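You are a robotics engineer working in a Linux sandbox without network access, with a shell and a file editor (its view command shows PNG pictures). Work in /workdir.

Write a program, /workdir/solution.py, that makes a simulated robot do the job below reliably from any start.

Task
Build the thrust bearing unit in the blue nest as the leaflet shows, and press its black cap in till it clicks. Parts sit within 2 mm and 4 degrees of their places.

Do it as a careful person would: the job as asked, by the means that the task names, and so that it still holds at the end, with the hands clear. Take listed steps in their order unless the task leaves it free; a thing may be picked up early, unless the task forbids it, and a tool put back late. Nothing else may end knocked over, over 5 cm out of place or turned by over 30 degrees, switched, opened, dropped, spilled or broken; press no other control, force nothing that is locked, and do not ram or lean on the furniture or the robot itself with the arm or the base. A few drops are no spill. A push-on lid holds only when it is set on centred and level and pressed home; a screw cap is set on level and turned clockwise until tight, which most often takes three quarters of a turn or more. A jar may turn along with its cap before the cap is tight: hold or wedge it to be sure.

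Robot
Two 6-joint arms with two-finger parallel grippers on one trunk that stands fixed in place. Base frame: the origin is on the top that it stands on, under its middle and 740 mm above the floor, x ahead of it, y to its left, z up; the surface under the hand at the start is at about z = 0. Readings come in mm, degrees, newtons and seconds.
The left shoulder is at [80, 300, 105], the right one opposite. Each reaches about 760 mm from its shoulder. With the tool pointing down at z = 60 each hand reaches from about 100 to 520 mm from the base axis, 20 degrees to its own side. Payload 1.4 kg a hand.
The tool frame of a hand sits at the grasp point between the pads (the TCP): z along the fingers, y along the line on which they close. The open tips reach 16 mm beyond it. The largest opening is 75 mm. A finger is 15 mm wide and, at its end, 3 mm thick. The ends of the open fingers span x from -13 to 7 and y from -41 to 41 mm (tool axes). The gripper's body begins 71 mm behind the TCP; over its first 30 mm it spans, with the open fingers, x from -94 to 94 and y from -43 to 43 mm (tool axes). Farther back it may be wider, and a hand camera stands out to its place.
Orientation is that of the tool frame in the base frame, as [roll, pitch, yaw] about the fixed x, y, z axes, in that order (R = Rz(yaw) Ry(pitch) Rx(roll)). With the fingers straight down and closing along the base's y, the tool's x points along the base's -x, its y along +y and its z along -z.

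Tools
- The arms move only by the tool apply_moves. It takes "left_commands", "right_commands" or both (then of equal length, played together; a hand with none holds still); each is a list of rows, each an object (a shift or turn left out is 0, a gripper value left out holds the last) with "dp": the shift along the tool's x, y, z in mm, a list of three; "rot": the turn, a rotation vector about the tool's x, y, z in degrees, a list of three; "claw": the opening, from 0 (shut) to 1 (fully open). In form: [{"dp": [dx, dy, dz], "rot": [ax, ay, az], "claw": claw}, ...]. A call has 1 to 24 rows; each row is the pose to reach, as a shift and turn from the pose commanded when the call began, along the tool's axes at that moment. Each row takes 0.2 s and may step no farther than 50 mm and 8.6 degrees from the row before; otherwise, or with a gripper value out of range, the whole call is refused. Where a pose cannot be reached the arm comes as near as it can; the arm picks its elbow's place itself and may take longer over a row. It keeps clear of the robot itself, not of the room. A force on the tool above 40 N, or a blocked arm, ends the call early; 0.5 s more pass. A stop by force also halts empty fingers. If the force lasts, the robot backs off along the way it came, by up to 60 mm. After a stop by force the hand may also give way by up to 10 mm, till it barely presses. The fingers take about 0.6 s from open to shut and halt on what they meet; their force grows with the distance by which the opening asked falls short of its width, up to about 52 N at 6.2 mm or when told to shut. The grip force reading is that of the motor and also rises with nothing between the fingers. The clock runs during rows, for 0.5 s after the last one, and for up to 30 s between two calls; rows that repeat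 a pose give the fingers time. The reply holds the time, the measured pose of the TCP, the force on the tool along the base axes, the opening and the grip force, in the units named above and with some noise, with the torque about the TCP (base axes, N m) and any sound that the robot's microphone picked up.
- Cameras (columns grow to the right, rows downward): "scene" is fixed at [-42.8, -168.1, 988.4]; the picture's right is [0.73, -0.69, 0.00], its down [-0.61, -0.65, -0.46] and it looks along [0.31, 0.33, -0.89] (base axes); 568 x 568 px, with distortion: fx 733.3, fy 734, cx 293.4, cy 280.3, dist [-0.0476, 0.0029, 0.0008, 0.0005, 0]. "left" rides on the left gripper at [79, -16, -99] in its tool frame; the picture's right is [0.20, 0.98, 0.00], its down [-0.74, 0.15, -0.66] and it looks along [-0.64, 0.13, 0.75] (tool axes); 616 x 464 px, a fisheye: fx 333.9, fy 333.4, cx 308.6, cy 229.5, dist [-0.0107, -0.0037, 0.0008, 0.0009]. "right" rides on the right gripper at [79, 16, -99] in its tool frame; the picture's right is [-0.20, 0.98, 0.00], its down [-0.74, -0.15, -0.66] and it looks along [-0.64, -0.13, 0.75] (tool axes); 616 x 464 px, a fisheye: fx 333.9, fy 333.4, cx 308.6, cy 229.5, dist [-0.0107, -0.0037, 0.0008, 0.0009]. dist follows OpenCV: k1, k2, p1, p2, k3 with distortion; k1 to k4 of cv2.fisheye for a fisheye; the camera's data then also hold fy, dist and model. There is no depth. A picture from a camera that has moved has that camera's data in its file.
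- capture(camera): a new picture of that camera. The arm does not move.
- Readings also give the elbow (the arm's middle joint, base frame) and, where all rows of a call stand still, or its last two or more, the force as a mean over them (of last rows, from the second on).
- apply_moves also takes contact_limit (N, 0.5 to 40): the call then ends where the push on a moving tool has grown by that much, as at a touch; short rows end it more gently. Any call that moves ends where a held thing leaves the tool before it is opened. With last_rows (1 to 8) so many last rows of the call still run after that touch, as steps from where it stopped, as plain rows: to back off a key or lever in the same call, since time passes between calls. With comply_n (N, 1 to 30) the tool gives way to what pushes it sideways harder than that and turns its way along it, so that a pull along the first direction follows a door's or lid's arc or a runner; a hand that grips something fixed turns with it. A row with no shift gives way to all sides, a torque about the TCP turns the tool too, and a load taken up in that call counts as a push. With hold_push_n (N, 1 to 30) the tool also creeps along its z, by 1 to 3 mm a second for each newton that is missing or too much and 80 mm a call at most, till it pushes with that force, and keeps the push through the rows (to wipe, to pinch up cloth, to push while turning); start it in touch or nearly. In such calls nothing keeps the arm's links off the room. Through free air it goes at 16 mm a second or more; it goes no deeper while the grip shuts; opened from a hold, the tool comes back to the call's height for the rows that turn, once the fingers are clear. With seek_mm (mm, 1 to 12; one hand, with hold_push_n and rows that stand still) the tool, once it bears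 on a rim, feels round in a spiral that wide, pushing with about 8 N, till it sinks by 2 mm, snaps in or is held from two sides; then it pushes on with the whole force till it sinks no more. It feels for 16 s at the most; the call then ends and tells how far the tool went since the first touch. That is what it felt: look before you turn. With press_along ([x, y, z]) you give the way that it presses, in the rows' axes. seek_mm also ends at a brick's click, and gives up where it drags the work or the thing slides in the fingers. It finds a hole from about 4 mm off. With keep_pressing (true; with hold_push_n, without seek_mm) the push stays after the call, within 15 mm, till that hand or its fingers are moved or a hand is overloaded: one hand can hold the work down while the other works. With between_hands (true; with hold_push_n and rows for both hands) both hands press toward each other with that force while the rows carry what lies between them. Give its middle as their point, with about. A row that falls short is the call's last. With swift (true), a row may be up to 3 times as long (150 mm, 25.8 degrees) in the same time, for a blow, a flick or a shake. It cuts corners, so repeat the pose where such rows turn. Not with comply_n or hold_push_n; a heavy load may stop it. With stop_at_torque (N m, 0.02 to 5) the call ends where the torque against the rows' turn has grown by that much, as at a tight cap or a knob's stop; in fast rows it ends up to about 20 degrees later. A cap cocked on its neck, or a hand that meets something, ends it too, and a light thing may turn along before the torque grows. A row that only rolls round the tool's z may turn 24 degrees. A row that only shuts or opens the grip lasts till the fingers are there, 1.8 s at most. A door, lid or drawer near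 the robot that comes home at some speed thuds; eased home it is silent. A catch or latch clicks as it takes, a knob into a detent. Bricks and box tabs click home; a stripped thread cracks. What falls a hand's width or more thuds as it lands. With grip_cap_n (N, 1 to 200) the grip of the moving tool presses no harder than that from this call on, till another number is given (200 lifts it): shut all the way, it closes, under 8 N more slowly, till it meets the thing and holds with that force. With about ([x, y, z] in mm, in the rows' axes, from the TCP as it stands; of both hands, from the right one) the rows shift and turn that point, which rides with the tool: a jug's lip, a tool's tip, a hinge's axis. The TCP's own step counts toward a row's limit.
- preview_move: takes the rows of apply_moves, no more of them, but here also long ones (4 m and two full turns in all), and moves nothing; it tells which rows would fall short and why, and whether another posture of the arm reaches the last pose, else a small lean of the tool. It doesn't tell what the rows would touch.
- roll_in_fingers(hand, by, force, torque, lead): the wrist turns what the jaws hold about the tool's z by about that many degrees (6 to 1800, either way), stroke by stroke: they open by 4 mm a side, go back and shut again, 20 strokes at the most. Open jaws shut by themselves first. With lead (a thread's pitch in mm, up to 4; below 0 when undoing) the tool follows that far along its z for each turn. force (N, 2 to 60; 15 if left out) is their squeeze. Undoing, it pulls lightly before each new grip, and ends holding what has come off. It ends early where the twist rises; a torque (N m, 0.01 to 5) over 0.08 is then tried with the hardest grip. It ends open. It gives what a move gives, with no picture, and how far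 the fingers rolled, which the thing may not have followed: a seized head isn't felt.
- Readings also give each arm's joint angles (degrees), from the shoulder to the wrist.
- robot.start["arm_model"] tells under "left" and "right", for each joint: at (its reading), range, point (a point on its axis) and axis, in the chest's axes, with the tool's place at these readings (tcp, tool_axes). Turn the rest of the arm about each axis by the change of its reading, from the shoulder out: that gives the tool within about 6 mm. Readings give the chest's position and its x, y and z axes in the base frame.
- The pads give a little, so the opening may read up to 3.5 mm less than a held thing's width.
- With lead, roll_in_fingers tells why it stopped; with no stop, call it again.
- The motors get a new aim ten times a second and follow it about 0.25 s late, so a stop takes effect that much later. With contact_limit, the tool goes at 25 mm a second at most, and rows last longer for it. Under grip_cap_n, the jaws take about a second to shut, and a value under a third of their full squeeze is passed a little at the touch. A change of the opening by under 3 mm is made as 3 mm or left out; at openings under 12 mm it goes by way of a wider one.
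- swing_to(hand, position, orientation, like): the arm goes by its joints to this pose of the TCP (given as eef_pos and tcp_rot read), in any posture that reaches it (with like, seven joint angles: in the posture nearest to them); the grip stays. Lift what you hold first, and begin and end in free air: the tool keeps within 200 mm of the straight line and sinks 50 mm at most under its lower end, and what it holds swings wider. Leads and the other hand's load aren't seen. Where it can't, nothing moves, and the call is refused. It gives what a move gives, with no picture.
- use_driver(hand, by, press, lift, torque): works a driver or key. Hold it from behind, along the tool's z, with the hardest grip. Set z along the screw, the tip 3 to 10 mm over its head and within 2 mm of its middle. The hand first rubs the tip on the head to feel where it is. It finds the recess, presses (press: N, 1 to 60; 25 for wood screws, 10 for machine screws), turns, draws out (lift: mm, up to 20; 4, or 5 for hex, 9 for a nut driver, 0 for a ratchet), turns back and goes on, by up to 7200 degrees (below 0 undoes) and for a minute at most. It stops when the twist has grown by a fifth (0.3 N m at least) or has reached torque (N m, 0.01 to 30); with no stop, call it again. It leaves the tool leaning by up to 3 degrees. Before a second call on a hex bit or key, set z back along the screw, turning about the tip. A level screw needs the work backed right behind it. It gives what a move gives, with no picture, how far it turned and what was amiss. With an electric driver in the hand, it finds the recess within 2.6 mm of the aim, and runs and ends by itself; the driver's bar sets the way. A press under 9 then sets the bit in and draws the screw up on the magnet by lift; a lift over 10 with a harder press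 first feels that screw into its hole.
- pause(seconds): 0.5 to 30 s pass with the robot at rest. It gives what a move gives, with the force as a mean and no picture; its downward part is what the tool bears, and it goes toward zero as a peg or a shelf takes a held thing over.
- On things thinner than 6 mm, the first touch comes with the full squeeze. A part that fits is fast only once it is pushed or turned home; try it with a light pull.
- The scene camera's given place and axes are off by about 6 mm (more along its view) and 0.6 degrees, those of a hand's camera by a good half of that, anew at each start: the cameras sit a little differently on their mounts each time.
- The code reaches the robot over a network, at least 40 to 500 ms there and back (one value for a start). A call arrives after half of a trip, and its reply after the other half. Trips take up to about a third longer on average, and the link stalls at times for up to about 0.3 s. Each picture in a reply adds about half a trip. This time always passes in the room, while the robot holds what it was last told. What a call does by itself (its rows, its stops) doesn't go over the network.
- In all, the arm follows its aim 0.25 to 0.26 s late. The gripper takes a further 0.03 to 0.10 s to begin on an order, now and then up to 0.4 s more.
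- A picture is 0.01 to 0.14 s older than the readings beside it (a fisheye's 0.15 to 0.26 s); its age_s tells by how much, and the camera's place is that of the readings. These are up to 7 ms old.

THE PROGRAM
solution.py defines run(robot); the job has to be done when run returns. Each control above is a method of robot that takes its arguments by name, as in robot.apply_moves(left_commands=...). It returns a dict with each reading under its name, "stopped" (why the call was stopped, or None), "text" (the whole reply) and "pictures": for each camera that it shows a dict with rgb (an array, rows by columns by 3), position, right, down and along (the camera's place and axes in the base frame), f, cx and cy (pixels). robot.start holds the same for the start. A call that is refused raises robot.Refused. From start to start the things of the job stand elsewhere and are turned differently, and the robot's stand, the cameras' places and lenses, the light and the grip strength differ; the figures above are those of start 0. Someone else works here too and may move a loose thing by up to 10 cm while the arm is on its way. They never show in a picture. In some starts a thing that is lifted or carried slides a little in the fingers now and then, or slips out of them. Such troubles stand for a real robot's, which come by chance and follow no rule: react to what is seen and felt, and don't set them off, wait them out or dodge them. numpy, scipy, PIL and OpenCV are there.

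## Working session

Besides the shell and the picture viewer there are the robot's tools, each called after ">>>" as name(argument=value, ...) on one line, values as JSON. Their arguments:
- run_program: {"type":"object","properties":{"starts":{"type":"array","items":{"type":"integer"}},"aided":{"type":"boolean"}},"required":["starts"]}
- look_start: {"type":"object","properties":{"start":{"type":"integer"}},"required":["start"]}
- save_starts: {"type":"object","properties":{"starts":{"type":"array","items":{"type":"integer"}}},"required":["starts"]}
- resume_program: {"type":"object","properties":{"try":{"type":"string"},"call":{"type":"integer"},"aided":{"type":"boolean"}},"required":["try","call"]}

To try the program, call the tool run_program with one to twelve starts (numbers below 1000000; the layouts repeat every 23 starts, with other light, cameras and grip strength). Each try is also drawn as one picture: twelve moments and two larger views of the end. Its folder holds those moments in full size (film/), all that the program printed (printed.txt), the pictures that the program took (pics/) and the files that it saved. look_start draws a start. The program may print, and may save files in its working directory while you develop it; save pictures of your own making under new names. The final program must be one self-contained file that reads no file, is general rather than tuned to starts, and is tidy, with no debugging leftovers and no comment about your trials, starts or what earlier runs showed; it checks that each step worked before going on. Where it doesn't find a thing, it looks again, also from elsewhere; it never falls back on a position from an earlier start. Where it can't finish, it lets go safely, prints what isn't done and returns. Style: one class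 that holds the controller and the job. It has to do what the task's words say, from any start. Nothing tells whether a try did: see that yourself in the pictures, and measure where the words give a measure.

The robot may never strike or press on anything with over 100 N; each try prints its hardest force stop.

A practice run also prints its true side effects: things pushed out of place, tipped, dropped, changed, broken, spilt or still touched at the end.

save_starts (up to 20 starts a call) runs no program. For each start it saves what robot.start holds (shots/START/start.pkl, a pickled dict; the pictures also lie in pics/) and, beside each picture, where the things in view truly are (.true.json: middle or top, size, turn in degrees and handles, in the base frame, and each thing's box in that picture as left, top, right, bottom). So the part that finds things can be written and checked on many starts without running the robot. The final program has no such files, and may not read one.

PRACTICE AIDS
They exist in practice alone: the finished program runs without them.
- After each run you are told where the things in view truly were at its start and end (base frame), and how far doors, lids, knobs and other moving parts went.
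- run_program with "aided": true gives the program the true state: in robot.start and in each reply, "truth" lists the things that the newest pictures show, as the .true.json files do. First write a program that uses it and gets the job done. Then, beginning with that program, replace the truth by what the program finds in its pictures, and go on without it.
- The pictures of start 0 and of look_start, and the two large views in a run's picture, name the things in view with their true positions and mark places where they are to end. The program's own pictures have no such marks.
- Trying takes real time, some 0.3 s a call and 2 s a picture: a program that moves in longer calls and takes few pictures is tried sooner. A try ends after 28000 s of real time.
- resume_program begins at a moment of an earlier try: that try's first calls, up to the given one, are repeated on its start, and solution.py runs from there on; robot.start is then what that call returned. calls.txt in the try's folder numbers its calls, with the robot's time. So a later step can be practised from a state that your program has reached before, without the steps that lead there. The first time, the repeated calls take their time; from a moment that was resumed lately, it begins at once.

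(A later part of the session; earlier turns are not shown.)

View /workdir/dev/v.png

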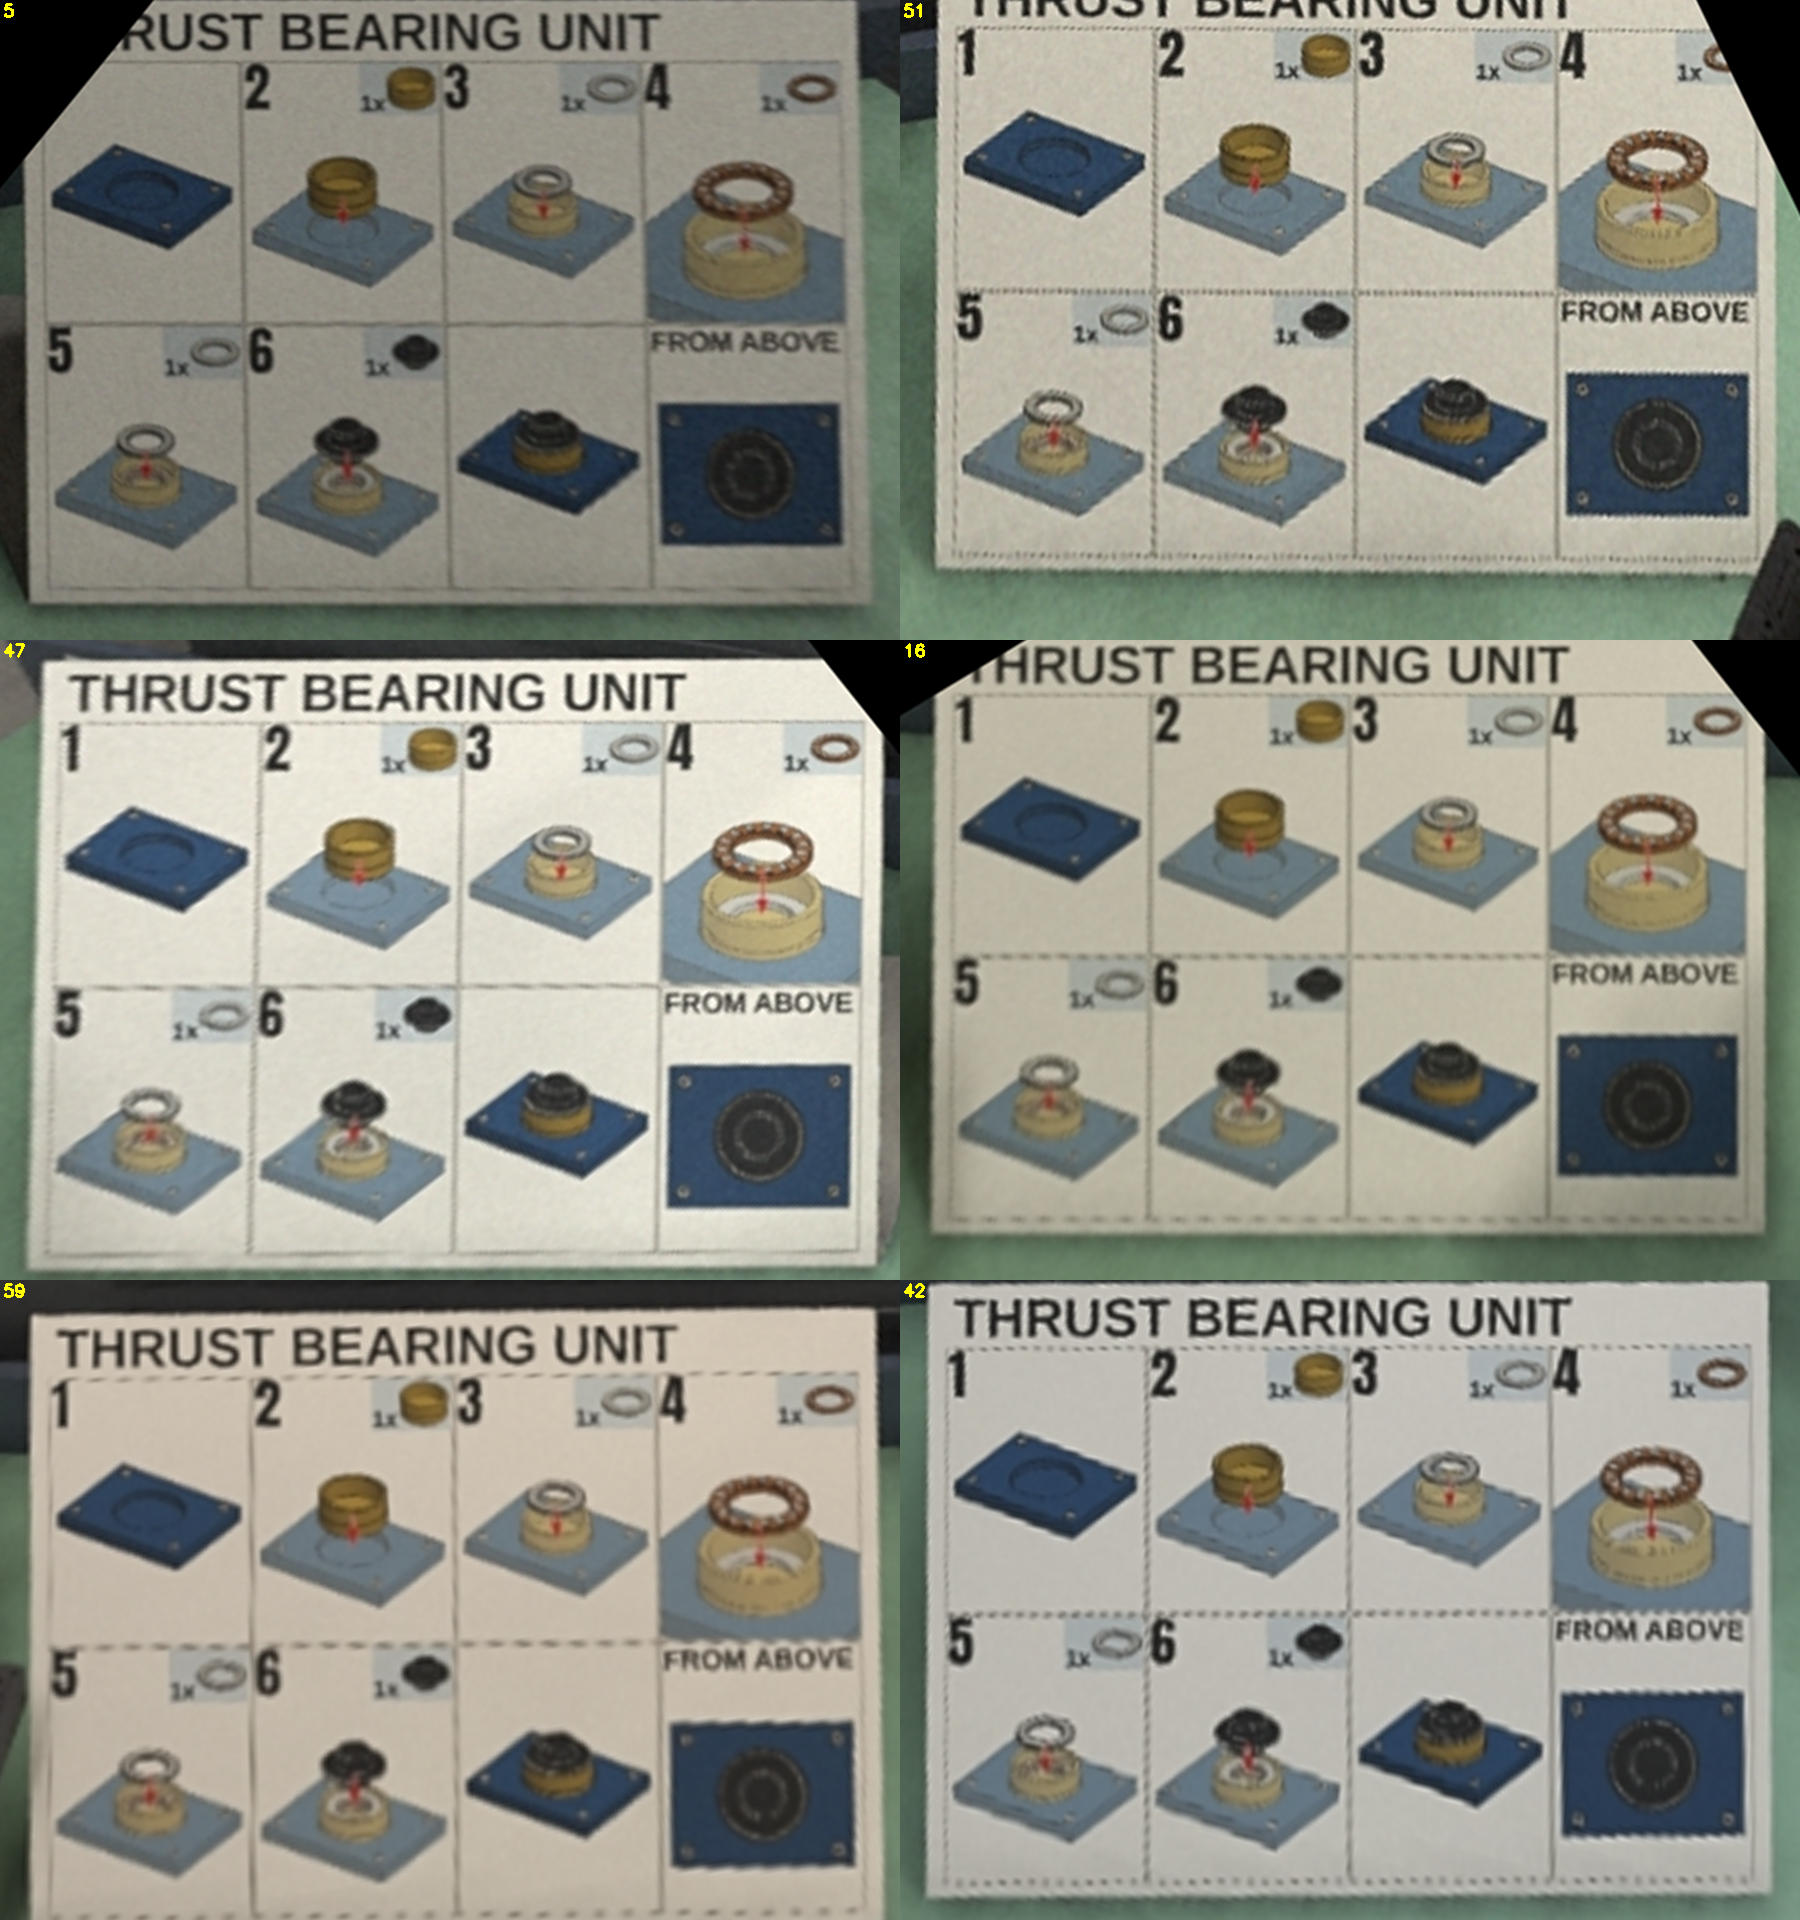

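```bash
cd /workdir/dev; cat > st.py <<'E'
import re,sys,glob,numpy as np,collections
np.set_printoptions(precision=2,suppress=True,linewidth=200)
D=collections.defaultdict(list)
num=lambda s:[float(x) for x in re.findall(r'-?\d+\.?\d*',s)]
fs=[f for a in sys.argv[1:] for f in sorted(glob.glob(f'/workdir/runs/{a}*/log.txt'))]
for f in fs:
    r=f.split('/')[-2].replace('_start',':')
    for l in open(f):
        w=l.split()
        if not w: continue
        B=[num(b) for b in re.findall(r'\[([^\]]*)\]',l)]
        def add(k,v,t=w[0]): D[k].append((v,r+re.sub('[A-Za-z]','',t)))
        if w[0].startswith('SHOWS'):
            k=f'shows {w[2]} {w[4]}';add(k+' sup',float(w[6]))
            if w[4]=='True':
                add(k+' z',B[0][2]);add('shows xy',np.hypot(*B[0][:2]));add('shows tilt',float(l.split('tilt')[1].split()[0]))
                if w[2]=='1': add(k+' pale',float(w[-1]))
                if w[2]=='4': add(k+' light',float(w[-3]))
        elif w[0].startswith('LOCATE'):
            add(f'locate {w[2]} {w[3]} sup',float(w[5]))
            if w[3]=='ok': add('locate z',B[0][2]);add('locate tilt',np.hypot(*B[1]))
        elif w[0].startswith('fit#'): add('fit '+w[2],float(w[4]))
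        elif w[0]=='LEAF': add('leaf '+w[1],np.hypot(*B[0]))
        elif w[0]=='REL' and w[3]=='down' and abs(B[0][0])+abs(B[0][1])<30:
            k='rel '+('ring' if w[2] in('washer','cage') else w[2])
            add(k+' x',B[0][0]+(.1*B[1][1] if 'ring' in k else 0),'#'+w[1]);add(k+' y',B[0][1],'#'+w[1]);add(k+' z',B[0][2],'#'+w[1]);add('rel F',np.linalg.norm(B[2]),'#'+w[1])
        elif w[0]=='HELD' and w[1] in('washer','cage'): add('held tip '+w[1],float(w[-1]))
        elif len(w)>1 and w[1]=='glide':
            add('glide miss',np.linalg.norm(B[-2]),'#'+w[0])
            if 'strain' in l: add('glide strain',float(l.split('strain')[1].split()[0]),'#'+w[0])
        elif len(w)>1 and w[1]=='settle': add('settle calls',float(w[2]),'#'+w[0])
        elif w[0]=='PUSH' and w[3]=='True': add('push',float(w[2]))
        elif w[0]=='PLAN': add('previews',float(w[-1]),'#'+w[1])
for k in sorted(D):
    a=sorted(D[k]);f=lambda x:f'{x[0]:.2f}({x[1]})'
    print(k,'n',len(a),'|',*map(f,a[:2]),'| med %.2f |'%a[len(a)//2][0],*map(f,a[-2:]))
E
rm -rf ../runs/016_start4 ../runs/015*; python3 st.py 016 017
```

```text
fit cage n 153 | 0.39(017:4#61) 0.42(017:4#60) | med 0.76 | 0.90(016:18#60) 0.90(016:18#61)
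fit cap n 147 | 0.02(016:18#107) 0.03(016:9#109) | med 0.73 | 0.83(017:0#107) 0.83(017:8#107)
fit cup n 149 | 0.64(016:18#18) 0.65(016:18#23) | med 0.77 | 0.88(017:14#17) 0.89(017:6#16)
fit nest n 439 | 0.51(017:6#29) 0.52(016:9#28) | med 0.90 | 0.99(017:4#46) 0.99(017:5#119)
fit washer n 299 | 0.56(017:0#46) 0.61(016:18#84) | med 0.79 | 0.86(016:19#35) 0.87(016:19#36)
glide miss n 1182 | 0.14(016:11#241) 0.17(016:1#250) | med 1.97 | 15.63(016:18#243) 15.72(017:4#123)
glide strain n 817 | 0.00(017:0#101) 0.00(017:0#102) | med 0.00 | 24.00(017:4#128) inf(017:4#130)
held tip cage n 72 | -1.10(016:1) -1.00(016:19) | med 0.50 | 1.30(017:14) 1.30(017:14)
held tip washer n 145 | -1.90(016:18) -1.70(016:18) | med 0.40 | 3.60(016:11) 3.70(016:11)
leaf raw n 17 | 0.45(017:14) 1.66(017:12) | med 10.00 | 23.66(016:19) 35.61(017:4)
leaf shifted n 17 | 1.06(017:3) 1.94(017:17) | med 9.00 | 18.40(017:14) 21.04(017:15)
locate cage NONE sup n 2 | 0.57(017:7#74) 0.64(016:9#62) | med 0.64 | 0.57(017:7#74) 0.64(016:9#62)
locate cage ok sup n 20 | 0.58(017:4#59) 0.68(017:0#60) | med 0.77 | 0.84(016:19#60) 0.90(017:3#53)
locate cap NONE sup n 1 | 0.00(016:18#104) | med 0.00 | 0.00(016:18#104)
locate cap ok sup n 20 | 0.64(017:15#94) 0.68(017:14#105) | med 0.73 | 0.78(016:1#97) 0.78(017:8#102)
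locate cup ok sup n 17 | 0.66(016:11#14) 0.71(017:0#14) | med 0.81 | 0.86(017:6#15) 0.87(017:8#15)
locate tilt n 98 | 0.28(016:19#101) 0.42(017:17#34) | med 2.01 | 27.38(017:5#86) 27.58(017:5#85)
locate washer NONE sup n 1 | 0.65(016:11#89) | med 0.65 | 0.65(016:11#89)
locate washer ok sup n 41 | 0.55(017:7#44) 0.63(016:18#37) | med 0.81 | 0.89(017:2#36) 0.91(017:2#79)
locate z n 98 | -6.30(016:11#102) -5.40(016:11#100) | med 20.10 | 28.40(016:11#58) 39.30(017:7#44)
previews n 450 | 1.00(016:1#101) 1.00(016:1#110) | med 1.00 | 2.00(016:11#122) 5.00(017:17#118)
push n 17 | 20.00(016:1) 20.00(016:18) | med 25.00 | 30.00(017:7) 30.00(017:8)
rel F n 85 | 0.24(017:15#66) 0.78(017:6#225) | med 4.02 | 7.55(017:4#176) 7.88(017:3#137)
rel cap x n 17 | -1.70(017:3#227) -1.60(017:14#261) | med -1.30 | 0.00(017:8#253) 0.10(017:17#243)
rel cap y n 17 | -0.70(016:18#313) -0.60(017:15#242) | med 0.40 | 0.70(017:8#253) 1.00(016:11#355)
rel cap z n 17 | -12.90(017:2#263) -12.30(016:1#236) | med -11.20 | -9.90(017:14#261) -9.90(017:15#242)
rel cup x n 17 | -2.20(017:2#58) -1.20(017:14#74) | med -0.60 | 0.40(017:12#71) 0.70(017:8#66)
rel cup y n 17 | -0.40(017:14#74) -0.40(017:5#68) | med 0.10 | 0.90(016:1#60) 0.90(016:11#53)
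rel cup z n 17 | -9.70(017:2#58) -9.50(017:7#67) | med -8.10 | -2.50(017:6#61) -1.20(016:18#72)
rel ring x n 51 | -0.91(017:2#107) -0.53(017:2#194) | med -0.09 | 0.61(017:12#114) 1.62(017:15#200)
rel ring y n 51 | -1.40(016:18#168) -1.30(017:8#150) | med 0.00 | 1.00(016:11#297) 1.20(017:15#200)
rel ring z n 51 | -3.10(016:11#297) -2.00(017:2#107) | med 0.10 | 1.50(016:18#122) 1.80(017:15#157)
settle calls n 226 | 0.00(016:1#250) 0.00(016:9#312) | med 3.00 | 8.00(017:7#65) 8.00(017:8#61)
shows 0 True sup n 18 | 0.50(016:18#30) 0.59(017:7#45) | med 0.72 | 0.76(016:19#27) 0.77(016:1#28)
shows 0 True z n 18 | -1.20(016:11#27) -1.10(017:17#27) | med -0.90 | -0.60(017:12#32) -0.40(017:7#45)
shows 1 False sup n 1 | 0.20(017:7#43) | med 0.20 | 0.20(017:7#43)
shows 1 True pale n 19 | 0.06(016:18#50) 0.07(017:7#75) | med 0.14 | 0.17(017:0#53) 0.17(017:14#54)
shows 1 True sup n 19 | 0.80(016:11#51) 0.80(017:7#59) | med 0.86 | 0.91(017:5#49) 0.92(016:19#53)
shows 1 True z n 19 | -1.60(016:11#51) -1.00(016:19#53) | med -0.80 | -0.30(017:15#47) -0.20(017:2#51)
shows 2 False sup n 2 | 0.81(017:7#73) 0.84(016:9#61) | med 0.84 | 0.81(017:7#73) 0.84(016:9#61)
shows 2 True sup n 19 | 0.55(016:19#74) 0.58(017:0#74) | med 0.68 | 0.81(017:6#70) 0.90(016:18#70)
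shows 2 True z n 19 | -1.70(017:4#85) -1.60(016:9#78) | med -0.50 | -0.10(016:11#90) 0.10(017:5#69)
shows 3 False sup n 3 | 0.32(017:5#84) 0.52(016:11#99) | med 0.52 | 0.52(016:11#99) 0.69(016:11#88)
shows 3 True sup n 17 | 0.69(016:18#89) 0.79(017:4#105) | med 0.91 | 0.95(017:2#94) 0.95(017:8#95)
shows 3 True z n 17 | -1.40(017:7#112) -1.00(016:11#116) | med -0.60 | -0.30(017:5#97) 0.10(017:14#98)
shows 4 False sup n 1 | 0.51(016:18#103) | med 0.51 | 0.51(016:18#103)
shows 4 True light n 34 | -1.31(017:4#131) -1.30(017:4#128) | med -0.95 | -0.87(017:12#116) -0.79(017:12#119)
shows 4 True sup n 34 | 0.61(017:3#103) 0.62(017:4#128) | med 0.68 | 0.74(016:11#147) 0.75(017:2#128)
shows 4 True z n 34 | -1.80(017:14#123) -1.80(017:5#124) | med -1.20 | 0.30(016:18#129) 0.40(017:14#120)
shows tilt n 107 | 0.00(017:12#76) 0.00(017:3#83) | med 0.50 | 1.30(016:11#116) 1.30(017:3#103)
shows xy n 107 | 0.00(017:0#94) 0.00(017:4#105) | med 0.36 | 0.73(017:8#118) 0.81(017:14#76)
```

>>> run_program(starts=[16,20,21,22,10,103,27,80,41,48,74,29], aided=true)

```text
start 16: the program ran to its end; ended at 1296 s after 1098 calls; force stops 0; side effects: none; picture: runs/018_start16/film.png
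truly, at the start (base frame, mm): plated bearing cup middle [239.0, -87.0, 14.0], turned -15.0 degrees; bearing washer middle [393.0, 179.0, 24.0], turned -88.0 degrees; roller cage middle [387.0, 331.0, 25.0], turned -88.0 degrees; bearing washer middle [390.0, 255.0, 24.0], turned -88.0 degrees; dust cap middle [283.0, -222.0, 17.0], turned -23.0 degrees; peg board middle [390.0, 255.0, 13.0], turned -88.0 degrees; leaflet middle [594.0, 50.0, 133.0], turned -87.0 degrees
truly, at the end (base frame, mm): plated bearing cup middle [280.0, 100.0, 20.0], turned 8.0 degrees; bearing washer middle [280.0, 100.0, 27.0], turned -111.0 degrees; roller cage middle [280.0, 100.0, 22.0], turned -132.0 degrees; bearing washer middle [280.0, 100.0, 16.0], turned -122.0 degrees; dust cap middle [283.0, -222.0, 17.0], turned -23.0 degrees; peg board middle [390.0, 255.0, 13.0], turned -88.0 degrees; leaflet middle [594.0, 50.0, 133.0], turned -87.0 degrees
TROUBLE c213 done=4 the nest is not where it was expected
TROUBLE c262 done=4 no cap lies where one seemed to be
TROUBLE c311 done=4 no cap lies where one seemed to be
TROUBLE c414 done=4 there is no room to take the cap
TROUBLE c463 done=4 the nest is not where it was expected
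TROUBLE c566 done=4 there is no room to take the cap
TROUBLE c615 done=4 no cap lies where one seemed to be
TROUBLE c664 done=4 the nest is not where it was expected
TROUBLE c713 done=4 the nest is not where it was expected
TROUBLE c756 done=4 there is no room to take the cap
TROUBLE c799 done=4 there is no room to take the cap
TROUBLE c889 done=4 there is no room to take the cap
TROUBLE c952 done=4 the fingers missed the cap
TROUBLE c1005 done=4 no cap lies where one seemed to be
TROUBLE c1052 done=4 no cap lies where one seemed to be
TROUBLE c1095 done=4 there is no room to take the cap
Not done: putting in the cap, pressing the cap home (there is no room to take the cap).
MOVED []
END calls 1098 time 1296.3 done 4 clicked False

start 20: the program ran to its end; ended at 375 s after 266 calls; force stops 0; side effects: none; picture: runs/018_start20/film.png
truly, at the start (base frame, mm): plated bearing cup middle [112.0, 29.0, 14.0], turned 93.0 degrees; bearing washer middle [344.0, 159.0, 24.0], turned -100.0 degrees; roller cage middle [369.0, 309.0, 25.0], turned -100.0 degrees; bearing washer middle [357.0, 234.0, 24.0], turned -100.0 degrees; dust cap middle [380.0, -175.0, 17.0], turned 93.0 degrees; peg board middle [357.0, 234.0, 13.0], turned -100.0 degrees; leaflet middle [591.0, 2.0, 133.0], turned -95.0 degrees
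truly, at the end (base frame, mm): plated bearing cup middle [280.0, 0.0, 20.0], turned 89.0 degrees; dust cap middle [280.0, 0.0, 34.0], turned 127.0 degrees; peg board middle [357.0, 234.0, 13.0], turned -100.0 degrees
The unit is built, and its cap has clicked in.
MOVED []
END calls 266 time 374.0 done 5 clicked True

start 21: the program ran to its end; ended at 320 s after 263 calls; force stops 0; side effects: none; picture: runs/018_start21/film.png
truly, at the start (base frame, mm): plated bearing cup middle [120.0, 33.0, 14.0], turned -77.0 degrees; bearing washer middle [278.0, 165.0, 24.0], turned -91.0 degrees; roller cage middle [280.0, 317.0, 25.0], turned -91.0 degrees; bearing washer middle [279.0, 241.0, 24.0], turned -91.0 degrees; dust cap middle [308.0, -321.0, 17.0], turned -170.0 degrees; peg board middle [279.0, 241.0, 13.0], turned -91.0 degrees; leaflet middle [525.0, -30.0, 133.0], turned -85.0 degrees
truly, at the end (base frame, mm): plated bearing cup middle [230.0, 50.0, 20.0], turned -56.0 degrees; dust cap middle [230.0, 50.0, 34.0], turned -98.0 degrees; peg board middle [279.0, 241.0, 13.0], turned -91.0 degrees; leaflet middle [525.0, -30.0, 133.0], turned -85.0 degrees
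The unit is built, and its cap has clicked in.
MOVED []
END calls 263 time 320.1 done 5 clicked True

start 22: the program ran to its end; ended at 417 s after 337 calls; force stops 0; side effects: none; picture: runs/018_start22/film.png
truly, at the start (base frame, mm): plated bearing cup middle [174.0, -56.0, 14.0], turned -79.0 degrees; bearing washer middle [319.0, 172.0, 24.0], turned -66.0 degrees; roller cage middle [257.0, 311.0, 25.0], turned -66.0 degrees; bearing washer middle [288.0, 241.0, 24.0], turned -66.0 degrees; dust cap middle [220.0, -149.0, 17.0], turned -166.0 degrees; peg board middle [288.0, 241.0, 13.0], turned -66.0 degrees; leaflet middle [547.0, 66.0, 133.0], turned -78.0 degrees
truly, at the end (base frame, mm): plated bearing cup middle [230.0, 50.0, 20.0], turned -79.0 degrees; dust cap middle [230.0, 50.0, 34.0], turned -146.0 degrees; peg board middle [288.0, 241.0, 13.0], turned -66.0 degrees; leaflet middle [547.0, 66.0, 133.0], turned -78.0 degrees
TROUBLE c185 done=3 stopped in row 9 (left hand): the held thing left the tool; the commanded pose is now the measured one
TROUBLE c199 done=3 the washer is not where it was expected
The unit is built, and its cap has clicked in.
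MOVED []
END calls 337 time 417.1 done 5 clicked True

start 10: the program ran to its end; ended at 466 s after 282 calls; force stops 0; side effects: none; picture: runs/018_start10/film.png
truly, at the start (base frame, mm): plated bearing cup middle [206.0, -210.0, 14.0], turned 174.0 degrees; bearing washer middle [366.0, 138.0, 24.0], turned -62.0 degrees; roller cage middle [295.0, 272.0, 25.0], turned -62.0 degrees; bearing washer middle [331.0, 205.0, 24.0], turned -62.0 degrees; dust cap middle [332.0, -177.0, 17.0], turned 162.0 degrees; peg board middle [331.0, 205.0, 13.0], turned -62.0 degrees; leaflet middle [588.0, -10.0, 133.0], turned -88.0 degrees
truly, at the end (base frame, mm): plated bearing cup middle [280.0, 0.0, 20.0], turned -149.0 degrees; dust cap middle [280.0, 0.0, 34.0], turned 174.0 degrees; peg board middle [331.0, 205.0, 13.0], turned -62.0 degrees
The unit is built, and its cap has clicked in.
MOVED []
END calls 282 time 464.9 done 5 clicked True

start 103: the program ran to its end; ended at 84 s after 65 calls; force stops 0; side effects: none; picture: runs/018_start103/film.png
truly, at the start (base frame, mm): plated bearing cup middle [451.0, -334.0, 14.0], turned -39.0 degrees; bearing washer middle [205.0, -158.0, 24.0], turned -58.0 degrees; roller cage middle [125.0, -29.0, 25.0], turned -58.0 degrees; bearing washer middle [165.0, -93.0, 24.0], turned -58.0 degrees; dust cap middle [634.0, -337.0, 17.0], turned -176.0 degrees; leaflet middle [413.0, 10.0, 133.0], turned -47.0 degrees; peg board middle [165.0, -93.0, 13.0], turned -58.0 degrees
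truly, at the end (base frame, mm): plated bearing cup middle [451.0, -334.0, 14.0], turned -39.0 degrees; bearing washer middle [205.0, -158.0, 24.0], turned -58.0 degrees; roller cage middle [125.0, -29.0, 25.0], turned -58.0 degrees; bearing washer middle [165.0, -93.0, 24.0], turned -58.0 degrees; dust cap middle [634.0, -337.0, 17.0], turned -176.0 degrees; peg board middle [165.0, -93.0, 13.0], turned -58.0 degrees; leaflet middle [380.0, -38.0, 133.0], turned -33.0 degrees
TROUBLE c13 done=0 there is no room to get at the nest
TROUBLE c30 done=0 there is no room to get at the nest
TROUBLE c47 done=0 there is no room to get at the nest
TROUBLE c64 done=0 there is no room to get at the nest
Not done: putting in the cup, putting in the washer, putting in the cage, putting in the washer, putting in the cap, pressing the cap home (there is no room to get at the nest).
MOVED [('leaflet', [-33.0, -48.0, 0.0], 14.0)]
END calls 65 time 83.2 done 0 clicked False

start 27: the program ran to its end; ended at 436 s after 325 calls; force stops 0; side effects: none; picture: runs/018_start27/film.png
truly, at the start (base frame, mm): plated bearing cup middle [151.0, -27.0, 14.0], turned -116.0 degrees; bearing washer middle [429.0, 221.0, 24.0], turned -150.0 degrees; roller cage middle [560.0, 298.0, 25.0], turned -150.0 degrees; bearing washer middle [495.0, 259.0, 24.0], turned -150.0 degrees; dust cap middle [339.0, 120.0, 17.0], turned 78.0 degrees; peg board middle [495.0, 259.0, 13.0], turned -150.0 degrees; leaflet middle [525.0, -3.0, 133.0], turned -136.0 degrees
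truly, at the end (base frame, mm): plated bearing cup middle [269.0, 156.0, 20.0], turned -76.0 degrees; dust cap middle [269.0, 156.0, 34.0], turned 76.0 degrees; peg board middle [495.0, 260.0, 13.0], turned -150.0 degrees; leaflet middle [525.0, -3.0, 133.0], turned -136.0 degrees
The unit is built, and its cap has clicked in.
MOVED []
END calls 325 time 435.3 done 5 clicked True

start 80: the program ran to its end; ended at 536 s after 444 calls; force stops 0; side effects: none; picture: runs/018_start80/film.png
truly, at the start (base frame, mm): plated bearing cup middle [451.0, -334.0, 14.0], turned -39.0 degrees; bearing washer middle [205.0, -158.0, 24.0], turned -58.0 degrees; roller cage middle [125.0, -29.0, 25.0], turned -58.0 degrees; bearing washer middle [165.0, -93.0, 24.0], turned -58.0 degrees; dust cap middle [634.0, -337.0, 17.0], turned -176.0 degrees; leaflet middle [413.0, 10.0, 133.0], turned -47.0 degrees; peg board middle [165.0, -93.0, 13.0], turned -58.0 degrees
truly, at the end (base frame, mm): plated bearing cup middle [339.0, -226.0, 20.0], turned -22.0 degrees; bearing washer middle [295.0, -193.0, 16.0], turned -77.0 degrees; roller cage middle [125.0, -29.0, 25.0], turned -58.0 degrees; bearing washer middle [165.0, -93.0, 24.0], turned -58.0 degrees; dust cap middle [634.0, -337.0, 17.0], turned -176.0 degrees; peg board middle [165.0, -93.0, 13.0], turned -58.0 degrees; leaflet middle [413.0, 10.0, 133.0], turned -47.0 degrees
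TROUBLE c55 done=0 stopped in row 6 (right hand): the held thing left the tool; the commanded pose is now the measured one
TROUBLE c64 done=0 no cup lies where one seemed to be
TROUBLE c160 done=1 stopped in row 7 (right hand): the held thing left the tool; the commanded pose is now the measured one
TROUBLE c178 done=1 the right hand is held off its place
TROUBLE c192 done=1 the right hand is held off its place
TROUBLE c211 done=1 the right hand is held off its place
TROUBLE c230 done=1 the right hand is held off its place
TROUBLE c249 done=1 the right hand is held off its place
TROUBLE c268 done=1 the right hand is held off its place
TROUBLE c287 done=1 the right hand is held off its place
TROUBLE c306 done=1 the right hand is held off its place
TROUBLE c325 done=1 the right hand is held off its place
TROUBLE c344 done=1 the right hand is held off its place
TROUBLE c363 done=1 the right hand is held off its place
TROUBLE c382 done=1 the right hand is held off its place
TROUBLE c401 done=1 the right hand is held off its place
TROUBLE c420 done=1 the right hand is held off its place
TROUBLE c439 done=1 the right hand is held off its place
Not done: putting in the washer, putting in the cage, putting in the washer, putting in the cap, pressing the cap home (the right hand is held off its place).
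MOVED []
END calls 444 time 535.6 done 1 clicked False

start 41: the program ran to its end; ended at 421 s after 335 calls; force stops 0; side effects: none; picture: runs/018_start41/film.png
truly, at the start (base frame, mm): plated bearing cup middle [403.0, 89.0, 14.0], turned 160.0 degrees; bearing washer middle [362.0, -125.0, 24.0], turned -7.0 degrees; roller cage middle [211.0, -107.0, 25.0], turned -7.0 degrees; bearing washer middle [287.0, -116.0, 24.0], turned -7.0 degrees; dust cap middle [697.0, -159.0, 17.0], turned -142.0 degrees; leaflet middle [597.0, 281.0, 133.0], turned -11.0 degrees; peg board middle [287.0, -116.0, 13.0], turned -7.0 degrees
truly, at the end (base frame, mm): plated bearing cup middle [500.0, -20.0, 20.0], turned 153.0 degrees; roller cage middle [499.0, -20.0, 22.0], turned -27.0 degrees; bearing washer middle [500.0, -20.0, 27.0], turned -14.0 degrees; dust cap middle [500.0, -20.0, 34.0], turned -121.0 degrees; peg board middle [287.0, -116.0, 13.0], turned -7.0 degrees; leaflet middle [597.0, 281.0, 133.0], turned -11.0 degrees
TROUBLE c63 done=0 stopped in row 4 (left hand): the held thing left the tool; the commanded pose is now the measured one
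TROUBLE c267 done=4 there is no room to put the cap in as it is held
SETDOWN c267 right cap
The unit is built, and its cap has clicked in.
MOVED []
END calls 335 time 421.0 done 5 clicked True

start 48: the program ran to its end; ended at 570 s after 438 calls; force stops 0; side effects: none; picture: runs/018_start48/film.png
truly, at the start (base frame, mm): plated bearing cup middle [253.0, -271.0, 14.0], turned 78.0 degrees; bearing washer middle [277.0, -123.0, 24.0], turned -63.0 degrees; roller cage middle [207.0, 12.0, 25.0], turned -63.0 degrees; bearing washer middle [242.0, -56.0, 24.0], turned -63.0 degrees; dust cap middle [526.0, -468.0, 17.0], turned 177.0 degrees; leaflet middle [586.0, -88.0, 133.0], turned -51.0 degrees; peg board middle [242.0, -56.0, 13.0], turned -63.0 degrees
truly, at the end (base frame, mm): plated bearing cup middle [339.0, -227.0, 20.0], turned 85.0 degrees; dust cap middle [339.0, -227.0, 34.0], turned -173.0 degrees; peg board middle [242.0, -56.0, 13.0], turned -63.0 degrees; leaflet middle [586.0, -88.0, 133.0], turned -51.0 degrees
TROUBLE c251 done=4 the cap is not where it was expected
TROUBLE c262 done=4 no cap lies where one seemed to be
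TROUBLE c302 done=4 the cap is not where it was expected
The unit is built, and its cap has clicked in.
MOVED []
END calls 438 time 569.8 done 5 clicked True

start 74: the program ran to its end; ended at 300 s after 256 calls; force stops 0; side effects: none; picture: runs/018_start74/film.png
truly, at the start (base frame, mm): plated bearing cup middle [399.0, -179.0, 14.0], turned -79.0 degrees; bearing washer middle [276.0, -42.0, 24.0], turned -24.0 degrees; roller cage middle [137.0, 20.0, 25.0], turned -24.0 degrees; bearing washer middle [207.0, -11.0, 24.0], turned -24.0 degrees; dust cap middle [572.0, -323.0, 17.0], turned 140.0 degrees; leaflet middle [517.0, 4.0, 133.0], turned -55.0 degrees; peg board middle [207.0, -11.0, 13.0], turned -24.0 degrees
truly, at the end (base frame, mm): plated bearing cup middle [268.0, -155.0, 20.0], turned -64.0 degrees; dust cap middle [268.0, -155.0, 34.0], turned -172.0 degrees; peg board middle [207.0, -11.0, 13.0], turned -24.0 degrees; leaflet middle [517.0, 4.0, 133.0], turned -55.0 degrees
TROUBLE c193 done=4 the cap is not where it was expected
The unit is built, and its cap has clicked in.
MOVED []
END calls 256 time 300.0 done 5 clicked True

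start 29: the program ran to its end; ended at 361 s after 268 calls; force stops 0; side effects: none; picture: runs/018_start29/film.png
truly, at the start (base frame, mm): plated bearing cup middle [353.0, -63.0, 14.0], turned 133.0 degrees; bearing washer middle [322.0, 179.0, 24.0], turned -69.0 degrees; roller cage middle [268.0, 321.0, 25.0], turned -69.0 degrees; bearing washer middle [295.0, 250.0, 24.0], turned -69.0 degrees; dust cap middle [283.0, -259.0, 17.0], turned -136.0 degrees; peg board middle [295.0, 250.0, 13.0], turned -69.0 degrees; leaflet middle [582.0, 45.0, 133.0], turned -70.0 degrees
truly, at the end (base frame, mm): plated bearing cup middle [280.0, 50.0, 20.0], turned 153.0 degrees; dust cap middle [280.0, 50.0, 34.0], turned -84.0 degrees; peg board middle [295.0, 250.0, 13.0], turned -69.0 degrees; leaflet middle [582.0, 45.0, 133.0], turned -70.0 degrees
The unit is built, and its cap has clicked in.
MOVED []
END calls 268 time 360.5 done 5 clicked True
```

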